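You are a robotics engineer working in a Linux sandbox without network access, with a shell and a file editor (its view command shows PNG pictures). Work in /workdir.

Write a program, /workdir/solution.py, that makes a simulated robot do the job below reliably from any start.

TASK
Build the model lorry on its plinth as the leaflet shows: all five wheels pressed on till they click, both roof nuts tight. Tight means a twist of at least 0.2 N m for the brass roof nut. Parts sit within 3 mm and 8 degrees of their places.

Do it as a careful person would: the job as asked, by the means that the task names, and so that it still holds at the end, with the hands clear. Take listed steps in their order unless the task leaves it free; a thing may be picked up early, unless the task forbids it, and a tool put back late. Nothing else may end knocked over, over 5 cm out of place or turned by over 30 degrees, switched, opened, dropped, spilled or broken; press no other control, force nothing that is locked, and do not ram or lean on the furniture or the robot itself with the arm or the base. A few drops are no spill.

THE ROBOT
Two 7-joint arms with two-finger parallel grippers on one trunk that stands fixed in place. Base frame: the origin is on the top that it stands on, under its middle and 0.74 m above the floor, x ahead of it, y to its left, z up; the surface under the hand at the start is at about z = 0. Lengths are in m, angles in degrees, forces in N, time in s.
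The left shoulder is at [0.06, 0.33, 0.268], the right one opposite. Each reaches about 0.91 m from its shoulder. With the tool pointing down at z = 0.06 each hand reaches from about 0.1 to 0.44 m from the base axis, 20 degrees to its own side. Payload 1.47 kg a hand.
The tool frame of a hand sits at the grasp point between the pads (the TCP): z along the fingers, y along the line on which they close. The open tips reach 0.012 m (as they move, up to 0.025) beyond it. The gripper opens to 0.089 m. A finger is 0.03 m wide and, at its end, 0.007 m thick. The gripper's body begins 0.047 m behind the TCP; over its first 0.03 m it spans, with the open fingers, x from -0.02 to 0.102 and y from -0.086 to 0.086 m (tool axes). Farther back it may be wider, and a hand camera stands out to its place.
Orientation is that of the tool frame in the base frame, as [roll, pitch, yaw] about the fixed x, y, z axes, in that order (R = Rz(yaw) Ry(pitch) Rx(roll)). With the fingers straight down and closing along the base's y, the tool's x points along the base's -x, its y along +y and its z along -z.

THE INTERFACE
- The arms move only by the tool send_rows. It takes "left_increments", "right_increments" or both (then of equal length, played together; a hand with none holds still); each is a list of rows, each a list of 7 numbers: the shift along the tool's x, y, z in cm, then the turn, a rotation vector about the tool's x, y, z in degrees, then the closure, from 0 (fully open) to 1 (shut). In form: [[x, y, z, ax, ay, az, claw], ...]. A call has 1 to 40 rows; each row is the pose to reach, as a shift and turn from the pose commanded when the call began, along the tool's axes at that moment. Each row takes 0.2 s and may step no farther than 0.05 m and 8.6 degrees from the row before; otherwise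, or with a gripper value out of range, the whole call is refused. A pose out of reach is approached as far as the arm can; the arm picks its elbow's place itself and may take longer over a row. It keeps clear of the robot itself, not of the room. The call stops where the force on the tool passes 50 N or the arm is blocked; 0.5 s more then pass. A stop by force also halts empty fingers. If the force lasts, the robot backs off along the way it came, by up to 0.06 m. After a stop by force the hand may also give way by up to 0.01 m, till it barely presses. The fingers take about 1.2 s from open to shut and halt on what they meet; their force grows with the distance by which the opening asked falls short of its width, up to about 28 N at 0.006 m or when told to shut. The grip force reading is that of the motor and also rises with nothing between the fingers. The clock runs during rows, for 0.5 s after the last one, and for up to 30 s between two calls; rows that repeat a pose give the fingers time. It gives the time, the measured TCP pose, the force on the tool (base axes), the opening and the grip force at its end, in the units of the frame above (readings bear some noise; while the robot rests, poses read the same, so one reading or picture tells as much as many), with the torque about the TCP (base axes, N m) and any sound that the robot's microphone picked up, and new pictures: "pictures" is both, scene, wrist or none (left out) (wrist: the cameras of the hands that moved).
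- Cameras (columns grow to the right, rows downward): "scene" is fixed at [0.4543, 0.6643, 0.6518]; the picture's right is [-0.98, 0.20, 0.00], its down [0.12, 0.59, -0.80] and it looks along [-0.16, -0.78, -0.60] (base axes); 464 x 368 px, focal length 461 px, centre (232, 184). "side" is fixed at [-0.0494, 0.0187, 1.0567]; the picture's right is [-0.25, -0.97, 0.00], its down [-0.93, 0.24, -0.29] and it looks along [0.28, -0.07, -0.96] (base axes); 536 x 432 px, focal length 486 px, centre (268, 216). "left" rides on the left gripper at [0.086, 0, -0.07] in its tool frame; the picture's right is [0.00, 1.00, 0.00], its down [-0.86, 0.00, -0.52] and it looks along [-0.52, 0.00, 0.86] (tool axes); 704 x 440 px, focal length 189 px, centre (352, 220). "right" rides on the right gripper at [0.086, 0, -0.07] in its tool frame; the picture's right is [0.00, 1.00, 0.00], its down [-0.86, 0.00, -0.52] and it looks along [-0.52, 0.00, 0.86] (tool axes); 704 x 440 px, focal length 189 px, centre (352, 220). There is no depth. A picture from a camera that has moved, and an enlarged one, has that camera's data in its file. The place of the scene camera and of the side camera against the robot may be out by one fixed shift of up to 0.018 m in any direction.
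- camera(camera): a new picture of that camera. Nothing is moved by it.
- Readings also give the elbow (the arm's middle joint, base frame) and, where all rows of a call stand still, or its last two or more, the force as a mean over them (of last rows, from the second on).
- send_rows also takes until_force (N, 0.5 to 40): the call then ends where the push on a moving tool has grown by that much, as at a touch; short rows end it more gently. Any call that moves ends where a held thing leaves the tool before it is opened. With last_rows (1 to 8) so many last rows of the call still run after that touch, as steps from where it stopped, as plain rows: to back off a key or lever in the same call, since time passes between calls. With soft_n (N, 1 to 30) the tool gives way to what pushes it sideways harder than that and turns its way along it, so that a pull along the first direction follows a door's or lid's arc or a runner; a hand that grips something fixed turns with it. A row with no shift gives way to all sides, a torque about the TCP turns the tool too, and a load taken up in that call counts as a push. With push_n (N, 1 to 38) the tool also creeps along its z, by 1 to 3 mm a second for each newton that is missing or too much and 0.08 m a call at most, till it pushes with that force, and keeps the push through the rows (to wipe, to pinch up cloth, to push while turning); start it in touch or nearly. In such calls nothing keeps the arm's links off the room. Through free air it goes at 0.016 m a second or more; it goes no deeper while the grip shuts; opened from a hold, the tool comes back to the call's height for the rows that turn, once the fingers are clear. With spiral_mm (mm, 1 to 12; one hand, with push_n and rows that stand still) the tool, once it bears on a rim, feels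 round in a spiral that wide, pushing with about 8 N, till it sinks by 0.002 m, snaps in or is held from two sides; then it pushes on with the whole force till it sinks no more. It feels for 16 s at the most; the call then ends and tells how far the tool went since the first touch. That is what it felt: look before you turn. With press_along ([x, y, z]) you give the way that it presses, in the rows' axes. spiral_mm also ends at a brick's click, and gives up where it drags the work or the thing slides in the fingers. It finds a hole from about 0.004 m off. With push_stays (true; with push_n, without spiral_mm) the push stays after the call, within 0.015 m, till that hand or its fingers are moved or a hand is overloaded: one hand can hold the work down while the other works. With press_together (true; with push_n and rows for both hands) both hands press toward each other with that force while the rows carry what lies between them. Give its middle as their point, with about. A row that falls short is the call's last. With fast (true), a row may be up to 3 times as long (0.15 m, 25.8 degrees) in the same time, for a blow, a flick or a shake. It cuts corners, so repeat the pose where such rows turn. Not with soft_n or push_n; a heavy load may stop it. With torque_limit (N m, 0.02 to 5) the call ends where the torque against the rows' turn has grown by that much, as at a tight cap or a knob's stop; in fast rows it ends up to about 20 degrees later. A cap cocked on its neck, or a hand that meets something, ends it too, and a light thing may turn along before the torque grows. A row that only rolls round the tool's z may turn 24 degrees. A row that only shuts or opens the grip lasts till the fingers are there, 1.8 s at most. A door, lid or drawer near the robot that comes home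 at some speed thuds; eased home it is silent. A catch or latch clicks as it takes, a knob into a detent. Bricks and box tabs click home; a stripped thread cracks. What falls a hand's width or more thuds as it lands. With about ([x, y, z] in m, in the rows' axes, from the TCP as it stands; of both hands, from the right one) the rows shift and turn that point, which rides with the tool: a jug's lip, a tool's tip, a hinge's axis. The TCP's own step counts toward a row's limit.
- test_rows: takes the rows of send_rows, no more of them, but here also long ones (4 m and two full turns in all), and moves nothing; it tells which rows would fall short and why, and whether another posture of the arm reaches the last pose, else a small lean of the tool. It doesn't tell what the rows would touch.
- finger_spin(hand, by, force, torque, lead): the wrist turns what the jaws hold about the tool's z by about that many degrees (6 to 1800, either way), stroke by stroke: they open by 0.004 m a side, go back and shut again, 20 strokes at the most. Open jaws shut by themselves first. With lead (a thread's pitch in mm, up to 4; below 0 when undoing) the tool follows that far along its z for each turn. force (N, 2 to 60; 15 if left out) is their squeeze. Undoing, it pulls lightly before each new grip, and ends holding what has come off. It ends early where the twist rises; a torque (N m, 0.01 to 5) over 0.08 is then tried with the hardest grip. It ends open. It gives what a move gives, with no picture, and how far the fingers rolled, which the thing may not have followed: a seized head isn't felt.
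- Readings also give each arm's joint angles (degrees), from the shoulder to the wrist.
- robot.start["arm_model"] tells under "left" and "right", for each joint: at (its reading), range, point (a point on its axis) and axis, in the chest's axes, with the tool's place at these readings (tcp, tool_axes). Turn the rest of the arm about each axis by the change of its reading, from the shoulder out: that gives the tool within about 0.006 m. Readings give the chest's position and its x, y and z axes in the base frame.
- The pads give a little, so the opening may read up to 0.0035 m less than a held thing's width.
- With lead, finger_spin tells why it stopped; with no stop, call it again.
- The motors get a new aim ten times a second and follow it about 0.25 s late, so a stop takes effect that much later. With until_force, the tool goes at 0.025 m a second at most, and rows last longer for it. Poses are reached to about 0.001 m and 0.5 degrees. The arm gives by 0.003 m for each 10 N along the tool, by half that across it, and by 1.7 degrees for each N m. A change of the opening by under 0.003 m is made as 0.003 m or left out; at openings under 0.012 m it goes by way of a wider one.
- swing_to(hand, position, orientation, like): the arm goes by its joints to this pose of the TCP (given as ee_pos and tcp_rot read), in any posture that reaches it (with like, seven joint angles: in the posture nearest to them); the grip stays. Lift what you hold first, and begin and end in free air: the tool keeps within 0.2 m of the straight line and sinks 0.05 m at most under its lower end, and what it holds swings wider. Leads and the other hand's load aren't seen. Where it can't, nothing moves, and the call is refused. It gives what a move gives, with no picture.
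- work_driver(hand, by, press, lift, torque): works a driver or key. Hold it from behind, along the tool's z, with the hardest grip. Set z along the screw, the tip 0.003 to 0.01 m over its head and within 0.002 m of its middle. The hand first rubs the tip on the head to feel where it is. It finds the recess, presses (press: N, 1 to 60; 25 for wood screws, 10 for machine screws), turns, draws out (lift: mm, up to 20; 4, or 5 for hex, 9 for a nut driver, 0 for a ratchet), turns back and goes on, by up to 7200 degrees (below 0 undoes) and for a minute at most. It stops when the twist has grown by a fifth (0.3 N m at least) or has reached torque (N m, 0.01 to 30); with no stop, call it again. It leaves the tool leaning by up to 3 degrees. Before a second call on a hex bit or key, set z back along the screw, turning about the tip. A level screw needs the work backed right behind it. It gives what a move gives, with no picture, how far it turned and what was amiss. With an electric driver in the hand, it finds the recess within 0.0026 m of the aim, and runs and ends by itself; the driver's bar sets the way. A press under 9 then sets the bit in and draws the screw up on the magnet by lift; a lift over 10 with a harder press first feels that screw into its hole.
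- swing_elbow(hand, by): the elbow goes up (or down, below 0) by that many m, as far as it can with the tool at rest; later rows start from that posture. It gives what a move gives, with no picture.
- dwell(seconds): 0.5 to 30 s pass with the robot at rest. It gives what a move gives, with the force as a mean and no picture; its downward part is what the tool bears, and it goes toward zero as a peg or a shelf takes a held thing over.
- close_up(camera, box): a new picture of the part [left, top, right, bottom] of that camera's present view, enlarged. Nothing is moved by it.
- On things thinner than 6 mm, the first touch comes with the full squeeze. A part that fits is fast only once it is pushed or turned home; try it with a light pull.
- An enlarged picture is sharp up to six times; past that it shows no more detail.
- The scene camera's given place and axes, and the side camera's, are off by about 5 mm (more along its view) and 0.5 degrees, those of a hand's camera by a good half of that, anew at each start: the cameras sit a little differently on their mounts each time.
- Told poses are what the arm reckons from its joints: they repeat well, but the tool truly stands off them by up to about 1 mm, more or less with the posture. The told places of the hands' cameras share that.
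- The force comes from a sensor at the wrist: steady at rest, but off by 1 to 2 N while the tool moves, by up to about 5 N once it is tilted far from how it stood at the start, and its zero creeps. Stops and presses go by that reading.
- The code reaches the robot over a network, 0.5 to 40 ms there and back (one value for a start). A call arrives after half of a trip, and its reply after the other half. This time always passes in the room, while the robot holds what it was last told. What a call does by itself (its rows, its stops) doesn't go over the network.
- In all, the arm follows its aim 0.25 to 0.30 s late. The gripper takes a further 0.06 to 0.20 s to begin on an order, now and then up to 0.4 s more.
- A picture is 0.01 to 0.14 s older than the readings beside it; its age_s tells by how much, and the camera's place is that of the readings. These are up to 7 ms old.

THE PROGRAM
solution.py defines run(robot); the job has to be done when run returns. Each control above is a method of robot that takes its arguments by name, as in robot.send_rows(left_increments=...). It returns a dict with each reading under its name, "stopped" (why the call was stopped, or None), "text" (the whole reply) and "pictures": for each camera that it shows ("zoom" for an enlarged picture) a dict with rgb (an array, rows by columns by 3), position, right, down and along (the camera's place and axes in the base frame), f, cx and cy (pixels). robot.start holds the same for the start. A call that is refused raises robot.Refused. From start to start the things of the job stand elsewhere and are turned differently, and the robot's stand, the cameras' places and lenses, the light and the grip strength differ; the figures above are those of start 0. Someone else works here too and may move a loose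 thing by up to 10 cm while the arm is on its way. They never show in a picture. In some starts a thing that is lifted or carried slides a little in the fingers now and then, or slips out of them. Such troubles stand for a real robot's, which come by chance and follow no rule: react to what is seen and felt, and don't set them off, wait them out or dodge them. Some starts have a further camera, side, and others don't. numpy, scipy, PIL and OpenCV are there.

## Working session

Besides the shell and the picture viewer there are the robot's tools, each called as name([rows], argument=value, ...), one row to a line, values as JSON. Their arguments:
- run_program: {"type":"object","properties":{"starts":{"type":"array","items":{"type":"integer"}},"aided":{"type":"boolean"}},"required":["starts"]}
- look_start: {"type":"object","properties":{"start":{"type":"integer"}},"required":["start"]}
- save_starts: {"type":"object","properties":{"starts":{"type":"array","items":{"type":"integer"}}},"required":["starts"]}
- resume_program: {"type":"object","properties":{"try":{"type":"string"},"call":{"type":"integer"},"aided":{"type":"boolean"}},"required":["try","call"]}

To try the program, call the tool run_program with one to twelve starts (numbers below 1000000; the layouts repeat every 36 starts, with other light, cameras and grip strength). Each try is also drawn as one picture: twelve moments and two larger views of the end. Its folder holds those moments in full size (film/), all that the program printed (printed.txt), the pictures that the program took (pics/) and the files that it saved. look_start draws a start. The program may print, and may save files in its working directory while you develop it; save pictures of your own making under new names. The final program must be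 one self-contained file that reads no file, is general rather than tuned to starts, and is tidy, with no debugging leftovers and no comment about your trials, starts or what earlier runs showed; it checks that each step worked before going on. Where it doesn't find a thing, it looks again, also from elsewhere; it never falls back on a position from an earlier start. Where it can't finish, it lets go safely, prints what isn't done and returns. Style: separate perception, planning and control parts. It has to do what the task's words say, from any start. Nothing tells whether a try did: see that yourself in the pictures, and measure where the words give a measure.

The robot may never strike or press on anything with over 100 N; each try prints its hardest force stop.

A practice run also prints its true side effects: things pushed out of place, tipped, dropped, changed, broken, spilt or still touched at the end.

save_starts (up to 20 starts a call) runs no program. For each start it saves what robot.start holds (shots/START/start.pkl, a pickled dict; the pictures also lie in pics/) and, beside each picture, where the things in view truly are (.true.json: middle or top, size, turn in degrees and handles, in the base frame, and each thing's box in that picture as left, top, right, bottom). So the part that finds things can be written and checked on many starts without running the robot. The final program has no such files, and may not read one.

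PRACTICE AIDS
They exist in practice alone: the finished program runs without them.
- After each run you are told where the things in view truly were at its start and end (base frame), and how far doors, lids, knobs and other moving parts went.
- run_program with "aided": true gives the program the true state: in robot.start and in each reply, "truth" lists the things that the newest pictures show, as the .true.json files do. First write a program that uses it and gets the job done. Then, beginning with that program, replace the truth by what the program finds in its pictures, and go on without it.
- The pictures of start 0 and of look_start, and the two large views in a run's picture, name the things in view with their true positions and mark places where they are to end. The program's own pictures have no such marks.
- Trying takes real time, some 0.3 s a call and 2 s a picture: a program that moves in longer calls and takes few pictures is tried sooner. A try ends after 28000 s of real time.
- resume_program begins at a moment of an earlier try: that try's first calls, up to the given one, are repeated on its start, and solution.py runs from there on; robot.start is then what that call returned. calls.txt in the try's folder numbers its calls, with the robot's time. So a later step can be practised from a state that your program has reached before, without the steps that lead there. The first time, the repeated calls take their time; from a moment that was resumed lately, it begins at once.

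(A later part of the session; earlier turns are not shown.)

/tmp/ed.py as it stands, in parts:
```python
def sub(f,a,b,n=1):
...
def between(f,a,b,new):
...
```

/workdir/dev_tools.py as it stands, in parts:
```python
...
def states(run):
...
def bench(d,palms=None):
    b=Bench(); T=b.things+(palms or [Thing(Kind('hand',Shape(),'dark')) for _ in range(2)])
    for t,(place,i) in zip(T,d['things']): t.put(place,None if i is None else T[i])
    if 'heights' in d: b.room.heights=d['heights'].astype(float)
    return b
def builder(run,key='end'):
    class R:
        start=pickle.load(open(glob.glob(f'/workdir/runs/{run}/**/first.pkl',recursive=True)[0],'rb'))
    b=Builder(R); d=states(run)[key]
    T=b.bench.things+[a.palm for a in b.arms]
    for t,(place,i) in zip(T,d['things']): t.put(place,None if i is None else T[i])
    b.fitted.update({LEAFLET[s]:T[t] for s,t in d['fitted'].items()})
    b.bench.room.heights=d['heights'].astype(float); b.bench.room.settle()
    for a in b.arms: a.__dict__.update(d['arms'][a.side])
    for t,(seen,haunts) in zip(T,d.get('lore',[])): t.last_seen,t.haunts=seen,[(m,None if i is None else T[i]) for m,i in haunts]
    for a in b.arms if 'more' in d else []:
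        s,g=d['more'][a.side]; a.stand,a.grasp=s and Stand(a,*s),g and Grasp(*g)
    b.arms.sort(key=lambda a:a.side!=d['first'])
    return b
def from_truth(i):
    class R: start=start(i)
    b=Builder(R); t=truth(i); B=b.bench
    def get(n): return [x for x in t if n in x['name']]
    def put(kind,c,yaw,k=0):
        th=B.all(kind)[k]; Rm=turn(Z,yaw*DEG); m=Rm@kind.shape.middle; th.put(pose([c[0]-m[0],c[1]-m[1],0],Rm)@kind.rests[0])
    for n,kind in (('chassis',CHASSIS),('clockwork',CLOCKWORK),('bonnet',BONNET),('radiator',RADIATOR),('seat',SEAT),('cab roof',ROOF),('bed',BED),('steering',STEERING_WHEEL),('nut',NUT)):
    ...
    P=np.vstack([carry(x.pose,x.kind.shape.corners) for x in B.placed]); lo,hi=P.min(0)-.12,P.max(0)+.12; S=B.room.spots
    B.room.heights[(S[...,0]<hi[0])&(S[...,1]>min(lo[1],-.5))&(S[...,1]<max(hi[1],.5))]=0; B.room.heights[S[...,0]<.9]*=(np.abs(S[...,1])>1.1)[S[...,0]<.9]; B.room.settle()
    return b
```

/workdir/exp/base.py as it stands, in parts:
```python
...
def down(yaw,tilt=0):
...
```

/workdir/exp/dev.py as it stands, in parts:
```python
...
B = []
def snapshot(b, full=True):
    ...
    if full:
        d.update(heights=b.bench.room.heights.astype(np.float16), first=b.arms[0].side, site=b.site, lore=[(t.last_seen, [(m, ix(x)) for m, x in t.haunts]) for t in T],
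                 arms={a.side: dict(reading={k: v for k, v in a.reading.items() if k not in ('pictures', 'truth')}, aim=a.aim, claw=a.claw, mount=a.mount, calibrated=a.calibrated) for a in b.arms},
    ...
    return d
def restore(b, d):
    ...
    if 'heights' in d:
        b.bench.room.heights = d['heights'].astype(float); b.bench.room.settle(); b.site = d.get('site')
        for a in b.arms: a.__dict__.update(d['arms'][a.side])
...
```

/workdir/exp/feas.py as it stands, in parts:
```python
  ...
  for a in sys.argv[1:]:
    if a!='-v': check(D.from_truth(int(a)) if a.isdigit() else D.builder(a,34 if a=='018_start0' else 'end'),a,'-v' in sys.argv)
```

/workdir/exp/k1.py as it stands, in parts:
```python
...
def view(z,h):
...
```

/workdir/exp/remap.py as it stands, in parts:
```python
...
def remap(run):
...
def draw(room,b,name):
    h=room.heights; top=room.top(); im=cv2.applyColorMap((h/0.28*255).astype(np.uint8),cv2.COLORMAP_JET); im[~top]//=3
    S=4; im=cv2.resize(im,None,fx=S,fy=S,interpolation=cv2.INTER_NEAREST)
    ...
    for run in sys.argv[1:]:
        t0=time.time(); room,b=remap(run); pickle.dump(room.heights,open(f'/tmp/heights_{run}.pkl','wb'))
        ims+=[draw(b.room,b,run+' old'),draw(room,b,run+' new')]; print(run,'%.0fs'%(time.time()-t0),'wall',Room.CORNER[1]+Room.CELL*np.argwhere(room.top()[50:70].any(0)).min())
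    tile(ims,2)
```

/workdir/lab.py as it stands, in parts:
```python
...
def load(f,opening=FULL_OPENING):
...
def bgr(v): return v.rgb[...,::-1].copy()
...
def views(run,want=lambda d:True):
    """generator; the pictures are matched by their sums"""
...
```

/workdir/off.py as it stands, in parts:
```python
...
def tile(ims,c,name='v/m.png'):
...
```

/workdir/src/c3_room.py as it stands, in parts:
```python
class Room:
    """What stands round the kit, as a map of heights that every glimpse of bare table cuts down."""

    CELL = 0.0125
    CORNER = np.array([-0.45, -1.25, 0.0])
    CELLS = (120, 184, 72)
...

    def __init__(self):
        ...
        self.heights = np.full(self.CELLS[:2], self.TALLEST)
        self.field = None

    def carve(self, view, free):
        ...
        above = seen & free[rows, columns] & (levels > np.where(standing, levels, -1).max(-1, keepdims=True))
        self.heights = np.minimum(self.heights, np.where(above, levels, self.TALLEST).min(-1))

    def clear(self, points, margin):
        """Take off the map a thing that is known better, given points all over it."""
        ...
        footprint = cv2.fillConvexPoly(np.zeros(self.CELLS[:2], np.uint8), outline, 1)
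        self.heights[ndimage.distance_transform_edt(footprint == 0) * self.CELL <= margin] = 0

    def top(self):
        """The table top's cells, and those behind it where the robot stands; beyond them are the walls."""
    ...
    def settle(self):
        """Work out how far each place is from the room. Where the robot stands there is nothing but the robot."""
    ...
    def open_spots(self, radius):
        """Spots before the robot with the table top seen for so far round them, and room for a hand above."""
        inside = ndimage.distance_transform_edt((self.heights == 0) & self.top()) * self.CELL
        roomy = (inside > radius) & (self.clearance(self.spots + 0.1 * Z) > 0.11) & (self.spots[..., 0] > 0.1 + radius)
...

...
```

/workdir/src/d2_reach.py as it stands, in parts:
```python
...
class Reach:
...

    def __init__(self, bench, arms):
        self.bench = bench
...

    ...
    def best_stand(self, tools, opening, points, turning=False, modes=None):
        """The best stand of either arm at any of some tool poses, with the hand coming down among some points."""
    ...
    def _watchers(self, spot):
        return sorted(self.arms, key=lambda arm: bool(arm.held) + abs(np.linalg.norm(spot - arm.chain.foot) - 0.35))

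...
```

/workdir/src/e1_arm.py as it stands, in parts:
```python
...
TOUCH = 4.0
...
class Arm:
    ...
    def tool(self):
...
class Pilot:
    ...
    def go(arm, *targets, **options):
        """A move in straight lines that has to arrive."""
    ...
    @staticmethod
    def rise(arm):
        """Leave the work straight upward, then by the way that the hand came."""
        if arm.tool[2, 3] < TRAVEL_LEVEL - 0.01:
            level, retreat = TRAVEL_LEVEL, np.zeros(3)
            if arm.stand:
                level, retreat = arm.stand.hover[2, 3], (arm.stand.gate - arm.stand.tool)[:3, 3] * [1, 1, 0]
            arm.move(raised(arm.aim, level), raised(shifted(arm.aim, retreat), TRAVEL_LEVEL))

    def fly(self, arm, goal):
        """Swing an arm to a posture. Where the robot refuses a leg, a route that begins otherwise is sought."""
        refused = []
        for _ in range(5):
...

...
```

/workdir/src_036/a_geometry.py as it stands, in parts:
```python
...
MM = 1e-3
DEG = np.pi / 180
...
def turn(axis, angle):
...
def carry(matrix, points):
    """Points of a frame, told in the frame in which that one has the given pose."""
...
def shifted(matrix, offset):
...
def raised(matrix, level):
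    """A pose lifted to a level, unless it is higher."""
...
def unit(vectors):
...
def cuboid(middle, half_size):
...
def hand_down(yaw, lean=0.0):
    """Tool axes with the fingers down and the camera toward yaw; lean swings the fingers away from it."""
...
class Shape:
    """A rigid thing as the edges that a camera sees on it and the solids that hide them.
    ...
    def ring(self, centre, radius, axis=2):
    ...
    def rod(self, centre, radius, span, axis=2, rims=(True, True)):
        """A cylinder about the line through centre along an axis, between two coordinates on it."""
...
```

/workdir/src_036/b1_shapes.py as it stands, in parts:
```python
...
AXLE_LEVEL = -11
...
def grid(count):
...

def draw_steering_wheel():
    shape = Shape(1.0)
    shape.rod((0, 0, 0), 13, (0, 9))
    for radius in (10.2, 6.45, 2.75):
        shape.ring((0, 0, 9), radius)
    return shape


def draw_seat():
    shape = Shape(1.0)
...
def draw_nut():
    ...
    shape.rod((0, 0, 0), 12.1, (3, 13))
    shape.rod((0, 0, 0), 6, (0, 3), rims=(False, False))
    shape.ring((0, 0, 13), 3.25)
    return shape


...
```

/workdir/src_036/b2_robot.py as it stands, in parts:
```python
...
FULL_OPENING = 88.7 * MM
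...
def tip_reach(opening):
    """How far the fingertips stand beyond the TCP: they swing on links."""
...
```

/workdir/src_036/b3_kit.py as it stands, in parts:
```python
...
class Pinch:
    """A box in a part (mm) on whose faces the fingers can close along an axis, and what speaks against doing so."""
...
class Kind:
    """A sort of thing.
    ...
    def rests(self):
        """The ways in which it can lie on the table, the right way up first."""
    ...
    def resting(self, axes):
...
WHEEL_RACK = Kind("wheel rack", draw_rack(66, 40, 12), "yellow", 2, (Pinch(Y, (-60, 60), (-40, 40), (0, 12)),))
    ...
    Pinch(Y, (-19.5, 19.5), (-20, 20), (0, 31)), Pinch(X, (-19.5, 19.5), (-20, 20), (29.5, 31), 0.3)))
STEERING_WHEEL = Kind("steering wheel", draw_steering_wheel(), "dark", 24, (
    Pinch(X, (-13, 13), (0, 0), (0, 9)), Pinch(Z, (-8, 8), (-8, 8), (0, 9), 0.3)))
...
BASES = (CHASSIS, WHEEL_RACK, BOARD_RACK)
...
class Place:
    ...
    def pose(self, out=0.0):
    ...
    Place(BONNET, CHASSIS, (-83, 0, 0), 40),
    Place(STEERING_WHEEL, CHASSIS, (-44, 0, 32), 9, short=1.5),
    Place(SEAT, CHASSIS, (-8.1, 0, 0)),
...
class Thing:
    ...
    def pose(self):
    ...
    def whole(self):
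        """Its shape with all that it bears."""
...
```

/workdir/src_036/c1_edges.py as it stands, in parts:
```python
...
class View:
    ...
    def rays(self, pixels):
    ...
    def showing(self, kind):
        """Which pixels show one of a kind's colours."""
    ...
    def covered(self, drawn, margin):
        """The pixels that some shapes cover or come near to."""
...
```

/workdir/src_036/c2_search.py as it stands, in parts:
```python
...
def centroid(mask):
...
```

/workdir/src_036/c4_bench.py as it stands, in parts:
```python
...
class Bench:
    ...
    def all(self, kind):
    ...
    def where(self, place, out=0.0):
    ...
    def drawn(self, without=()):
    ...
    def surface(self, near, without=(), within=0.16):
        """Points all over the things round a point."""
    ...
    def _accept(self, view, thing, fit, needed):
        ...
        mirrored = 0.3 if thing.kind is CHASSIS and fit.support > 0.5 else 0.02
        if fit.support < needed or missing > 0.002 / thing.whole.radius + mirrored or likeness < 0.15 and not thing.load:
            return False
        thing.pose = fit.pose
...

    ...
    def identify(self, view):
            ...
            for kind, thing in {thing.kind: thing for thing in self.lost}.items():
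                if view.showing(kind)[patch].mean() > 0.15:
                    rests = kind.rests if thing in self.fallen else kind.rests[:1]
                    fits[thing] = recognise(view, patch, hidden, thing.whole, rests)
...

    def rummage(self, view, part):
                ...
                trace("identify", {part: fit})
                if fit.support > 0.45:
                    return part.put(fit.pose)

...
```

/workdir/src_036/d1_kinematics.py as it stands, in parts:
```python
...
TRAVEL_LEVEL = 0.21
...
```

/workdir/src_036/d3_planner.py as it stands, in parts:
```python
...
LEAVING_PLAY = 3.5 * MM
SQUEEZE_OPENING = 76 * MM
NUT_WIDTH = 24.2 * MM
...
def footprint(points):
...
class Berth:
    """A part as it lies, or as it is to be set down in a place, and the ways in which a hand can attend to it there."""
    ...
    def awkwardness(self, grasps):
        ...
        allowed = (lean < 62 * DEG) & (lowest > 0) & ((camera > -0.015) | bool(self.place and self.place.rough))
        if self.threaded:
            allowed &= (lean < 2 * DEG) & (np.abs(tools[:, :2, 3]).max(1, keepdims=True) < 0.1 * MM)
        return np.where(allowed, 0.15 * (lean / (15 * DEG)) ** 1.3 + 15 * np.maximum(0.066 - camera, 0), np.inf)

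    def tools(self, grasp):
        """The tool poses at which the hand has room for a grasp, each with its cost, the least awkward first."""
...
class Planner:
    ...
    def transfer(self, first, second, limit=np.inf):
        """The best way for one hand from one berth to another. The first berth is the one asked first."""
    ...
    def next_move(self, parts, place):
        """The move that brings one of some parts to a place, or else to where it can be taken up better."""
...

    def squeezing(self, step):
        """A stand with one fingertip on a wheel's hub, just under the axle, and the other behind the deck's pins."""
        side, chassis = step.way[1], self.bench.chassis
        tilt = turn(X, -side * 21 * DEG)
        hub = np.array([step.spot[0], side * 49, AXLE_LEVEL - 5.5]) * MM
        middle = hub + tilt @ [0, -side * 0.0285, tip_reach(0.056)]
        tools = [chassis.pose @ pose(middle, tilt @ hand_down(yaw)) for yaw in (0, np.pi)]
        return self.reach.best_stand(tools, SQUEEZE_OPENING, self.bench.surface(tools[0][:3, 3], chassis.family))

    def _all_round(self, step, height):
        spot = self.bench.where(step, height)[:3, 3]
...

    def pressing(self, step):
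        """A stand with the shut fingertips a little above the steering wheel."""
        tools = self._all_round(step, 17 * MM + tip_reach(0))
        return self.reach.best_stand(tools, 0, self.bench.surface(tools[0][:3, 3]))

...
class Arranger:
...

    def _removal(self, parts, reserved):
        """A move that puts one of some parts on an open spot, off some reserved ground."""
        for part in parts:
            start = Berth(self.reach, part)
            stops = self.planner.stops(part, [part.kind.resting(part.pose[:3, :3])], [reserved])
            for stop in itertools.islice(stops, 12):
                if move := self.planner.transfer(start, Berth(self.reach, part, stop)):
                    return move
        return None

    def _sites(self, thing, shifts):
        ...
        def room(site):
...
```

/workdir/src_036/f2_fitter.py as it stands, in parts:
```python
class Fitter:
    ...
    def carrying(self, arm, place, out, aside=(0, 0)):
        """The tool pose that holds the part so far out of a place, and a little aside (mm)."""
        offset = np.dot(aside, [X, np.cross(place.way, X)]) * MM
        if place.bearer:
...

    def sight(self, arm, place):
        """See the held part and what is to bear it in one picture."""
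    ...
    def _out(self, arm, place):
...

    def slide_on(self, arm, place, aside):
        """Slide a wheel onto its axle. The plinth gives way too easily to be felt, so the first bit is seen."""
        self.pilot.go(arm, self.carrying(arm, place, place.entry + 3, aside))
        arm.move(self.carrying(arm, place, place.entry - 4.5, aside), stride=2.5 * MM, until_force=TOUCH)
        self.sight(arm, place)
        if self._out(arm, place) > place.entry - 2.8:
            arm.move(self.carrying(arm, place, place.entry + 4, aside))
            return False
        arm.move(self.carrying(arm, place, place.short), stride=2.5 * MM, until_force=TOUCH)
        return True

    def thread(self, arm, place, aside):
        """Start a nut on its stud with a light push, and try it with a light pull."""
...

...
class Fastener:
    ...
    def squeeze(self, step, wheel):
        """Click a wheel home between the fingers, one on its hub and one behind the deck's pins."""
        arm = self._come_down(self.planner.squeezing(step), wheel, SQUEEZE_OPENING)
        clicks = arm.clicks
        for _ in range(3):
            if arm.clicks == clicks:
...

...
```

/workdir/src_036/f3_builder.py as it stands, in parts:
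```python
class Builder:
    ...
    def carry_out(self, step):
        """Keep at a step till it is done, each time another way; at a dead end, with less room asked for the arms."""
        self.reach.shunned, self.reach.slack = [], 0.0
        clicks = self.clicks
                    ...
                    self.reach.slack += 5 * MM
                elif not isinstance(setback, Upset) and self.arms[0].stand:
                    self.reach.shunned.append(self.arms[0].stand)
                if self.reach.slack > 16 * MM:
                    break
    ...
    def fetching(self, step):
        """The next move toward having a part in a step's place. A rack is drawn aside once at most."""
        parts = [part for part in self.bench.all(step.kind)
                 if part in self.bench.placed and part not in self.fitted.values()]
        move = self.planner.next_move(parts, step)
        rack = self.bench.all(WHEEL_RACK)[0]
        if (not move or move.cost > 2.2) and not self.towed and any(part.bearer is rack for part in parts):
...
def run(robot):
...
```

View /workdir/v/m.png

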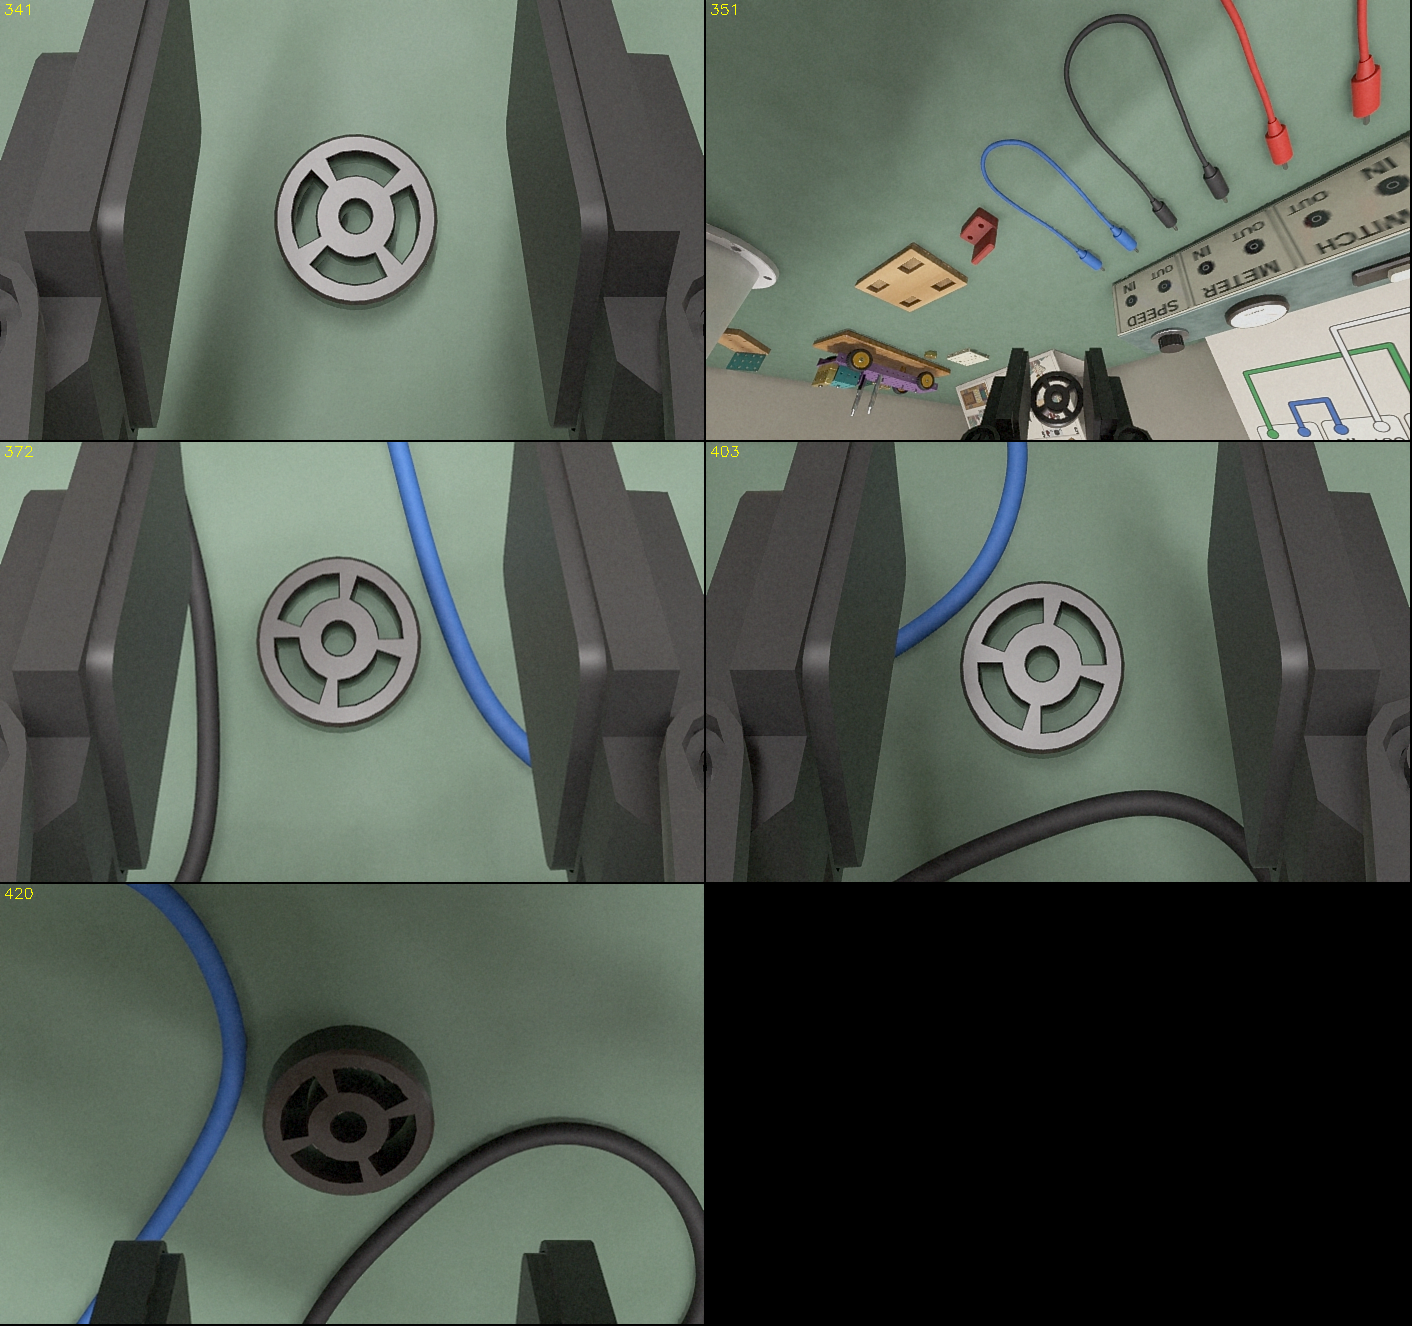

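```bash
cd /workdir && sed -n '56,77p;86,127p' src/b1_shapes.py; grep -h "identify" runs/03[456]_*/log.txt | awk '$3>0.3' | grep -v "\[0. 0. 1.\]\|\[ 0.  0.  1.\]\|nut" | cut -c1-100 | head -40
```

```text
    for side in (-1, 1):
        shape.ring((side * 11, 0, 24), 2.5)
    return shape


def draw_radiator():
    shape = Shape(1.0)
    shape.box((-5.45, 5.45), (-22, 22), (0, 38), bevel=0.83, trim=1.5)
    shape.rod((0, 0, 0), 3.15, (38, 41.8))
    return shape


def draw_bonnet():
    shape = Shape(1.0)
    shape.box((-19.5, 19.5), (-20, 20), (29.5, 31))
    for side in (-1, 1):
        shape.box((-19.5, 19.5), (side * 18.5, side * 20), (0, 29.5))
    for x, y in itertools.product(grid(3), grid(3)):
        shape.ring((x, y, 31), 2.1 if x or y else 3.2)
    return shape


def draw_seat():
    shape = Shape(1.0)
    shape.box((-12, 12), (-19, 19), (0, 16), bevel=1.28, trim=2)
    shape.box((5.1, 12), (-19, 19), (16, 40.3), bevel=1.28, trim=2)
    for side in (-1, 1):
        shape.ring((-2.9, side * 11, 16), 2.95)
    return shape


def draw_bed():
    shape = Shape(1.2)
    shape.box((-50.9, 50.9), (-28.45, 28.45), (0, 11.9))
    shape.box((-50.1, -48.5), (-25.3, 25.3), (11.9, 50), trim=2)
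    for side in (-1, 1):
        for x, y in ((side * 18, 0), (-31.4, side * 23), (19.4, side * 23), (44, side * 12.7)):
            shape.ring((x, y, 11.9), 2.6)
    return shape


def draw_board(columns):
    half = columns * PITCH / 2
    shape = Shape(1.0)
    shape.box((-half, half), (-0.75, 0.75), (0, 25.3), trim=2.5)
    for side in (-1, 1):
        shape.rod((side * (half - PITCH), 0, 0), 3.3, (0, 23.6))
        shape.rod((side * (half - PITCH), 0, 0), 2, (-10, 0), rims=(False, False))
        for x, z in itertools.product(grid(columns), 12.7 + grid(2)):
            shape.ring((x, side * 0.75, z), 2.1, axis=1)
    return shape


def draw_roof():
    shape = Shape(1.2)
    shape.box((-38.1, 38.1), (-28, 28), (8.5, 10))
    for side in (-1, 1):
        shape.box((-38.1, 38.1), (side * 26.5, side * 28), (0, 8.5))
        shape.ring((side * 26, 0, 10), 3.4)
    for x, y in itertools.product(grid(6), grid(4)):
        shape.ring((x, y, 10), 2.05)
    return shape


962   identify 0.63 sideboard [189. -22.   3.] [0. 1. 0.] |
303   identify 0.64 wheel [ 411. -122.   18.] [ 0.7 -0.   0.7] |
335   identify 0.41 radiator [371. -75.   5.] [1. 0. 0.] |
573   identify 0.68 roof [ 400. -400.   30.] [0.8 0.  0.6] |
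153   identify 0.42 wheel [ 288. -129.   34.] [1.  0.  0.1] |
251   identify 0.79 wheel [ 290. -135.   20.] [ 0. -0.  1.] |
335   identify 0.67 steering wheel [ 415. -214.    9.] [-0.  0. -1.] |
364   identify 0.51 steering wheel [266.  49.   9.] [-0.  0. -1.] |
395   identify 0.61 steering wheel [246.  49.   9.] [-0.  0. -1.] |
```

```bash
cd /workdir && cat > /tmp/e.py <<'EOF'
import sys; sys.path.insert(0,'/workdir')
from ed import *
# H: shapes
between('b1_shapes.py','def draw_steering_wheel','def draw_seat','''def draw_steering_wheel():
    shape = Shape(1.0)
    shape.rod((0, 0, 0), 13, (-4.5, 4.5))
    for side, radius in itertools.product((-1, 1), (10.2, 6.45, 2.75)):
        shape.ring((0, 0, side * 4.5), radius)
    return shape


''')
sub('b1_shapes.py','''    for x, y in itertools.product(grid(3), grid(3)):
        shape.ring((x, y, 31), 2.1 if x or y else 3.2)''','''    for x, y, z in itertools.product(grid(3), grid(3), (29.5, 31)):
        shape.ring((x, y, z), 2.1 if x or y else 3.2)''')
sub('b1_shapes.py','''    for x, y in itertools.product(grid(6), grid(4)):
        shape.ring((x, y, 10), 2.05)''','''    for x, y, z in itertools.product(grid(6), grid(4), (8.5, 10)):
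        shape.ring((x, y, z), 2.05)''')
sub('b1_shapes.py','''6, (0, 3), rims=(False, False))
    shape.ring((0, 0, 13), 3.25)''','''6, (0, 3), rims=(True, False))
    for z in (0, 13):
        shape.ring((0, 0, z), 3.25)''')
between('b3_kit.py','STEERING_WHEEL = Kind(','SEAT = ','''STEERING_WHEEL = Kind("steering wheel", draw_steering_wheel(), "dark", 24, reversible=True, pinches=(
    Pinch(X, (-13, 13), (0, 0), (-4.5, 4.5)), Pinch(Z, (-8, 8), (-8, 8), (-4.5, 4.5), 0.3)))
''')
sub('b3_kit.py','(-44, 0, 32), 9','(-44, 0, 36.5), 9')
sub('d3_planner.py','17 * MM + tip_reach(0)','12.5 * MM + tip_reach(0)')
sub('c4_bench.py','''        if fit.support < needed or missing > 0.002 / thing.whole.radius + mirrored or likeness < 0.15 and not thing.load:
''','''        discoloured = likeness < 0.15 and fit.support < 0.7 and not thing.load
        if fit.support < needed or missing > 0.002 / thing.whole.radius + mirrored or discoloured:
''')
# D
sub('c4_bench.py','''                if fit.support > 0.45:
''','''                if fit.support > (0.45 if self.room.was_bare(carry(fit.pose, part.kind.shape.middle)) else 0.66):
''')
sub('c4_bench.py','''                if view.showing(kind)[patch].mean() > 0.15:
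''','''                if view.showing(kind)[patch].mean() > 0.15 and unit(view.rays(centroid(patch)))[2] < -0.5:
''')
sub('d2_reach.py','bool(arm.held) + abs(np.linalg.norm(spot - arm.chain.foot) - 0.35))','0.3 * bool(arm.held) + abs(np.linalg.norm(spot - arm.chain.foot) - 0.35))')
# plain cells
sub('c3_room.py','''        self.field = None
''','''        self.plain = np.zeros(self.CELLS[:2], bool)
        self.field = None
''')
sub('c3_room.py','''        self.heights = np.minimum(self.heights, np.where(above, levels, self.TALLEST).min(-1))
''','''        self.heights = np.minimum(self.heights, np.where(above, levels, self.TALLEST).min(-1))
        self.plain |= (seen & ndimage.binary_erosion(free, iterations=4)[rows, columns])[..., 0]
''')
sub('c3_room.py','''        self.heights[ndimage.distance_transform_edt(footprint == 0) * self.CELL <= margin] = 0
''','''        near = ndimage.distance_transform_edt(footprint == 0) * self.CELL <= margin
        self.heights[near], self.plain[near] = 0, True

    def was_bare(self, point):
        """Whether the table under a point has been seen with nothing on it but the kit."""
        cell = np.clip(np.rint((point - self.CORNER)[:2] / self.CELL), 0, np.subtract(self.CELLS[:2], 1))
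        return self.heights[tuple(cell.astype(int))] == 0
''')
sub('c3_room.py','''        inside = ndimage.distance_transform_edt((self.heights == 0) & self.top()) * self.CELL''','''        inside = ndimage.distance_transform_edt(self.plain & self.top()) * self.CELL''')
sub('c3_room.py','''    """What stands round the kit, as a map of heights that every glimpse of bare table cuts down."""''','''    """What stands round the kit, as a map of heights that every glimpse of bare table cuts down.

    The plain cells are those that not even a thin lead crosses.
    """''')
# G
between('e1_arm.py','    def rise(arm):','    def fly(','''    def rise(arm):
        """Leave the work straight upward, then by the way that the hand came."""
        level, retreat = TRAVEL_LEVEL, np.zeros(3)
        if arm.stand:
            level, retreat = arm.stand.hover[2, 3], (arm.stand.gate - arm.stand.tool)[:3, 3] * [1, 1, 0]
        gate = raised(shifted(arm.aim, retreat), TRAVEL_LEVEL)
        for _ in range(3):
            if arm.tool[2, 3] < TRAVEL_LEVEL - 0.01:
                arm.move(raised(arm.aim, level), gate)

''')
# B
between('f2_fitter.py','    PECKS = ','    def __init__','''    PECKS = ((0, 0), (0, 0), (0, -1.1), (0, 1.1), (1.1, 0), (-1.1, 0), (1.5, -1.5), (-1.5, 1.5), (-1.5, -1.5), (1.5, 1.5))

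''')
sub('f2_fitter.py','[X, np.cross(place.way, X)]','[X, np.abs(np.cross(place.way, X))]')
between('f2_fitter.py','    def slide_on(','    def thread(','''    def slide_on(self, arm, place, aside):
        """Slide a wheel onto its axle, bit by bit. The plinth gives way too easily to be felt, so each bit is seen."""
        self.pilot.go(arm, self.carrying(arm, place, place.entry + 3, aside))
        for out, offset, leeway in ((place.entry - 5, aside, 1.7), (place.short, (0, 0), 2.5)):
            arm.move(self.carrying(arm, place, out, offset), stride=2.5 * MM, until_force=TOUCH)
            self.sight(arm, place)
            if self._out(arm, place) > out + leeway:
                arm.move(self.carrying(arm, place, place.entry + 4, offset))
                return False
        return True

''')
sub('d3_planner.py','''        if self.threaded:
            allowed &= (lean < 2 * DEG) & (np.abs(tools[:, :2, 3]).max(1, keepdims=True) < 0.1 * MM)
''','''        if self.threaded:
            allowed &= (lean < 2 * DEG) & (np.abs(tools[:, :2, 3]).max(1, keepdims=True) < 0.1 * MM)
        if self.place and not self.place.way[2]:
            allowed &= np.abs(tools[:, 2:3, 1]) < 0.5
''')
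sub('d3_planner.py','SQUEEZE_OPENING = 76 * MM','SQUEEZE_LEEWAY = 6 * MM')
between('d3_planner.py','    def squeezing(','    def _all_round(','''    def squeezing(self, step):
        """A stand a little outside that with one fingertip on a wheel's hub and the other behind the deck's pins."""
        side, chassis = step.way[1], self.bench.chassis
        tilt = turn(X, -side * 21 * DEG)
        hub = np.array([step.spot[0], side * 49, AXLE_LEVEL - 5.5]) * MM
        middle = hub + tilt @ [0, -side * 0.0285, tip_reach(0.056)] + SQUEEZE_LEEWAY * step.way
        tools = [chassis.pose @ pose(middle, tilt @ hand_down(yaw)) for yaw in (0, np.pi)]
        return self.reach.best_stand(tools, FULL_OPENING, self.bench.surface(tools[0][:3, 3], chassis.family))

''')
sub('f2_fitter.py','''wheel, SQUEEZE_OPENING)
        clicks = arm.clicks
''','''wheel, FULL_OPENING)
        self.pilot.go(arm, shifted(arm.aim, -SQUEEZE_LEEWAY * self.bench.chassis.pose[:3, :3] @ step.way))
        clicks = arm.clicks
''')
# C
sub('d3_planner.py','''    def _removal(self, parts, reserved):
        """A move that puts one of some parts on an open spot, off some reserved ground."""
        for part in parts:
            start = Berth(self.reach, part)
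            stops = self.planner.stops(part, [part.kind.resting(part.pose[:3, :3])], [reserved])
            for stop in itertools.islice(stops, 12):
                if move := self.planner.transfer(start, Berth(self.reach, part, stop)):
                    return move
        return None
''','''    def tidying(self, parts, step):
        """A move that takes one of some loose parts off the lorry or from beside it: to a step's place, or else away."""
        chassis = self.bench.chassis
        ground = footprint(np.vstack([chassis.corners + offset for offset in cuboid(0, 15 * MM)]))
        strays = [part for part in parts if part.root is chassis or part.last_seen is not None and not part.bearer
                  and cv2.intersectConvexConvex(ground, footprint(part.corners))[0] > 0]
        fitting = [part for part in strays if part.kind is step.kind]
        return self.planner.next_move(fitting, step) or self._removal(strays, ground)

    def _removal(self, parts, reserved):
        """A move that puts one of some parts on an open spot, off some reserved ground: upright, or else as it lies."""
        for part in parts:
            start = Berth(self.reach, part)
            for rest in (part.kind.rests[0], part.kind.resting(part.pose[:3, :3])):
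                for stop in itertools.islice(self.planner.stops(part, [rest], [reserved]), 12):
                    if move := self.planner.transfer(start, Berth(self.reach, part, stop)):
                        return move
        return None
''')
between('f3_builder.py','        parts = [part for part in self.bench.all(step.kind)','        rack = self.bench.all(WHEEL_RACK)','''        loose = [part for part in self.bench.placed if part.kind not in BASES and part not in self.fitted.values()]
        if move := self.arranger.tidying(loose, step):
            return move
        parts = [part for part in loose if part.kind is step.kind]
        move = self.planner.next_move(parts, step)
''')
# E (builder)
sub('f3_builder.py','self.reach.shunned, self.reach.slack = [], 0.0','self.reach.shunned, self.reach.barred, self.reach.slack = [], [], 0.0')
sub('f3_builder.py','''                elif not isinstance(setback, Upset) and self.arms[0].stand:
                    self.reach.shunned.append(self.arms[0].stand)
''','''                elif not isinstance(setback, Upset) and self.arms[0].stand:
                    (self.reach.barred if isinstance(setback, Barred) else self.reach.shunned).append(self.arms[0].stand)
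''')
sub('/workdir/exp/dev.py',"d.update(heights=b.bench.room.heights.astype(np.float16),","d.update(plain=b.bench.room.plain, heights=b.bench.room.heights.astype(np.float16),")
sub('/workdir/exp/dev.py',"b.bench.room.settle(); b.site","b.bench.room.plain = d.get('plain', d['heights'] == 0); b.bench.room.settle(); b.site")
sub('/workdir/dev_tools.py',"    if 'heights' in d: b.room.heights=d['heights'].astype(float)\n","    if 'heights' in d: b.room.heights=d['heights'].astype(float); b.room.plain=d.get('plain',d['heights']==0)\n")
sub('/workdir/dev_tools.py',"    b.bench.room.heights=d['heights'].astype(float); b.bench.room.settle()\n","    b.bench.room.heights=d['heights'].astype(float); b.bench.room.plain=d.get('plain',d['heights']==0)\n    if os.path.exists(f'/tmp/room_{run}.pkl'): b.bench.room.heights,b.bench.room.plain=pickle.load(open(f'/tmp/room_{run}.pkl','rb'))\n    b.bench.room.settle()\n")
sub('/workdir/dev_tools.py',"; B.room.settle()\n    return b","; B.room.plain=B.room.heights==0; B.room.settle()\n    return b")
sub('/workdir/exp/remap.py',"pickle.dump(room.heights,open(f'/tmp/heights_{run}.pkl','wb'))","pickle.dump((room.heights,room.plain),open(f'/tmp/room_{run}.pkl','wb'))")
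sub('/workdir/exp/remap.py',"im[~top]//=3","im[~top]//=3; im[(h==0)&~room.plain]=(160,160,160)")
sub('/workdir/exp/remap.py',"ims+=[draw(b.room,b,run+' old'),draw(room,b,run+' new')]","ims+=[draw(room,b,run)]")
sub('/workdir/exp/remap.py',"tile(ims,2)","tile(ims[:12],3)")
sub('/workdir/exp/feas.py',"34 if a=='018_start0' else 'end')","min((k for k in D.states(a) if k!='end'),default='end'))")
EOF
python /tmp/e.py && ./mk.sh exp/j0.py
OMP_NUM_THREADS=1 timeout 500 python -m exp.remap 036_start{5,10,11,22,37,38,43,45,51,60,63,69} 033_start{2,9,12,15,23,24} 034_start{6,13,20}
```

```text
036_start5 3s wall -0.8875
036_start10 2s wall -0.48749999999999993
036_start11 2s wall -0.5375
036_start22 6s wall -0.5
036_start37 2s wall -0.5375
036_start38 2s wall -0.8374999999999999
036_start43 3s wall -0.8875
036_start45 2s wall -0.8875
036_start51 2s wall -0.48749999999999993
036_start60 3s wall -0.5
036_start63 2s wall -0.9375
036_start69 2s wall -0.9375
033_start2 3s wall -0.8374999999999999
033_start9 3s wall -0.8875
033_start12 2s wall -0.5375
033_start15 2s wall -0.48749999999999993
033_start23 2s wall -0.8374999999999999
033_start24 2s wall -0.48749999999999993
034_start6 2s wall -0.5375
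034_start13 2s wall -0.5499999999999999
034_start20 2s wall -0.6375
```

View /workdir/v/m.png

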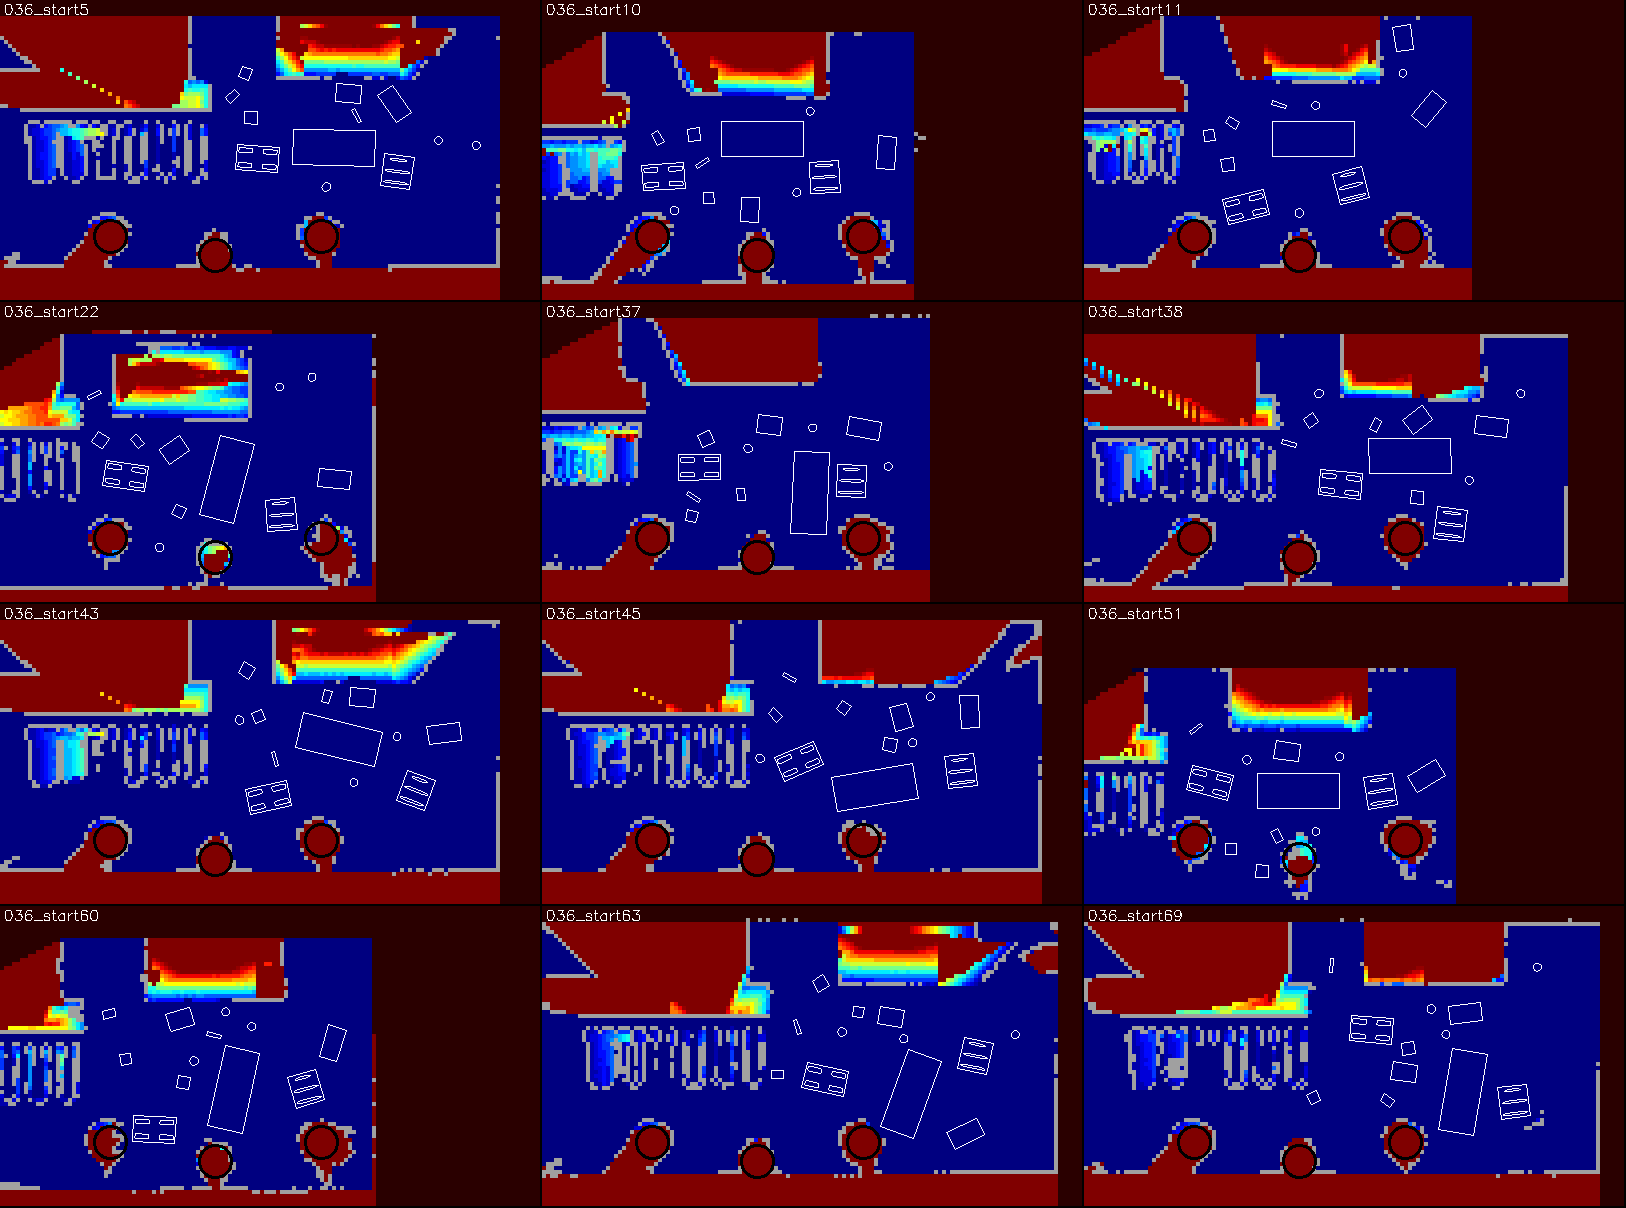

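```bash
cd /workdir && export OMP_NUM_THREADS=1; (timeout 570 python -m exp.feas 036_start{38,5,10,11,22,37} 033_start{2,9,12} 034_start{6,13} > /tmp/f1.txt 2>&1 &) ; timeout 570 python -m exp.feas 036_start{43,45,51,60,63,69} 033_start{15,23,24} 034_start20 > /tmp/f2.txt 2>&1; sleep 5; cat /tmp/f1.txt /tmp/f2.txt
```

```text
036_start38 SEAT:r>table <119s> ROOF:r>table <103s> SHIFT-chas(20,120,-30 r) <84s> l r15 l l15 l l r30>table(5.2) r r r r15 rf(2.2) r30(2.8) r30(3.1) r r r 333s
036_start5 SHIFT-chas(20,-20,-15 r) r r r15 l r r r r15f^(2.9) r r r r r r^ r r 25s
036_start10 r15 r r SHIFT-whee(38,0,20 lf^) r r r l r60^>table(4.7) l l l30(2.1) l l l l l l15>table(3.5) l 48s
036_start11 r r15 r^ r45^(3.1) r r r r r r l l l r45(2.6) r r 15s
036_start22 r r r r r [bolder] [bolder] [bolder] l30(3.0) l r^ l l15^ l30(2.2) l45(2.8) l30f^(4.4) l r r 48s
036_start37 SHIFT-chas(20,60,30 l) r r r l15 r15(2.6) r r l l r l l^ l45^(2.5) l l rf(2.1) 34s
036_start43 r15 rf r21 rf(2.3) r r r r r r r r r r r rf 24s
036_start45 BONN:r>table <44s> NUT:r>table <44s> SHIFT-chas(120,-40,-30 rf^) <38s> l15 r r15 r r r r r r r r r r r r r45>table(3.8) r 139s
036_start51 r r r15 r^ l60f^>table(6.9) r r15 r15>table(4.2) r r r15(2.4) rf(2.4) l l15^ l30^>slot(6.0) l15^ l45(3.0) l l 34s
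036_start60 r SHIFT-whee(27,-27,-20 l15f) <42s> r r r30^(3.3) r l l l l r l l30^ l60^>slot(6.2) l30^ l l l30>table(3.3) l 83s
036_start63 SHIFT-chas(120,-60,-0 rf) <46s> r15 r15 r15 r21 rf r15 r15 r r r r r r r r r 59s
036_start69 LOAD:r15>table <27s> SHIFT-chas(80,-60,-15 rf) r15 r r15 r r r r r r15f^(3.1) r15 r15 r r r30 r r 71s
033_start15 r r r15 r^ r60^>table(4.6) r r15 r15>table(4.2) r r r15(2.4) l30(2.2) l l15^ l30^>slot(6.3) l15^ [bolder] l l l 31s
033_start23 l r r r l30^(3.2) l l r l15 rf r15 rf r30 r15 r r30>table(3.2) r 20s
033_start24 r^ SHIFT-whee(27,-27,0 l15f^) <52s> r r^ r45^>slot(4.9) l21 r l l l l15 r l l30^ l60^>slot(6.1) l30^ l l l45>table(3.8) l 90s
```

```bash
cd /workdir && sleep 100; tail -5 /tmp/f1.txt | cut -c1-200; grep "plan.*TABLE" runs/036_start38/log.txt | cut -c1-120; cat > exp/t.py <<'EOF'
from lab import *
import dev_tools as D
run=sys.argv[1]; S=D.states(run); k0=min(k for k in S if k!='end'); ims=[]; b=D.bench(S[k0])
for v in views(run,lambda d:d['call']<=k0 and d['f']<300 and d['call']>int(sys.argv[2])):
    free=v.open_table|v.covered(b.drawn(),5*MM)&~v.covered([v.hand],0)
    lab,_=ndimage.label(~free&~v.fingers); col=np.random.default_rng(1).integers(0,255,(lab.max()+1,3)); im=bgr(v); im[lab>0]=(im[lab>0]*.6+col[lab][lab>0]*.4).astype(np.uint8)
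    cv2.putText(im,'%d %s'%(v.d['call'],v.camera[:3,3].round(2)),(3,14),0,.5,(0,255,255)); ims.append(im)
tile(ims[-4:],2)
EOF
OMP_NUM_THREADS=1 timeout 200 python -m exp.t 036_start38 30
```

```text
036_start5 SHIFT-chas(20,-20,-15 r) r r r15 l r r r r15f^(2.9) r r r r r r^ r r 25s
036_start10 r15 r r SHIFT-whee(38,0,20 lf^) r r r l r60^>table(4.7) l l l30(2.1) l l l l l l15>table(3.5) l 48s
036_start11 r r15 r^ r45^(3.1) r r r r r r l l l r45(2.6) r r 15s
036_start22 r r r r r [bolder] [bolder] [bolder] l30(3.0) l r^ l l15^ l30(2.2) l45(2.8) l30f^(4.4) l r r 48s
036_start37 SHIFT-chas(20,60,30 l) r r r l15 r15(2.6) r r l l r l l^ l45^(2.5) l l rf(2.1) 34s
57   plan seat [ 410. -242.   20.] to TABLE [262.  13.   0.] w 24.0 tip [0. 0. 3.] total 0.53 right lean 0 [  14  -20   
77   plan roof [ 425. -374.    5.] to TABLE [ 350. -113.    0.] w 56.0 tip [0. 0. 3.] total 0.85 right lean 0 [  -7  -18
86   plan roof [ 423. -373.    5.] to TABLE [ 350. -113.    0.] w 76.2 tip [ 0. -8.  4.] total 1.08 right lean 0 [ -8 -2
95   plan roof [ 433. -419.    5.] to TABLE [ 350. -113.    0.] w 56.0 tip [4. 0. 6.] total 1.23 right lean 15 [ -8 -23 
115   plan chassis [ 312. -350.   66.] to TABLE [ 332. -370.   56.] w 63.5 tip [  8.   0. -15.] total 1.53 right lean 0 
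```

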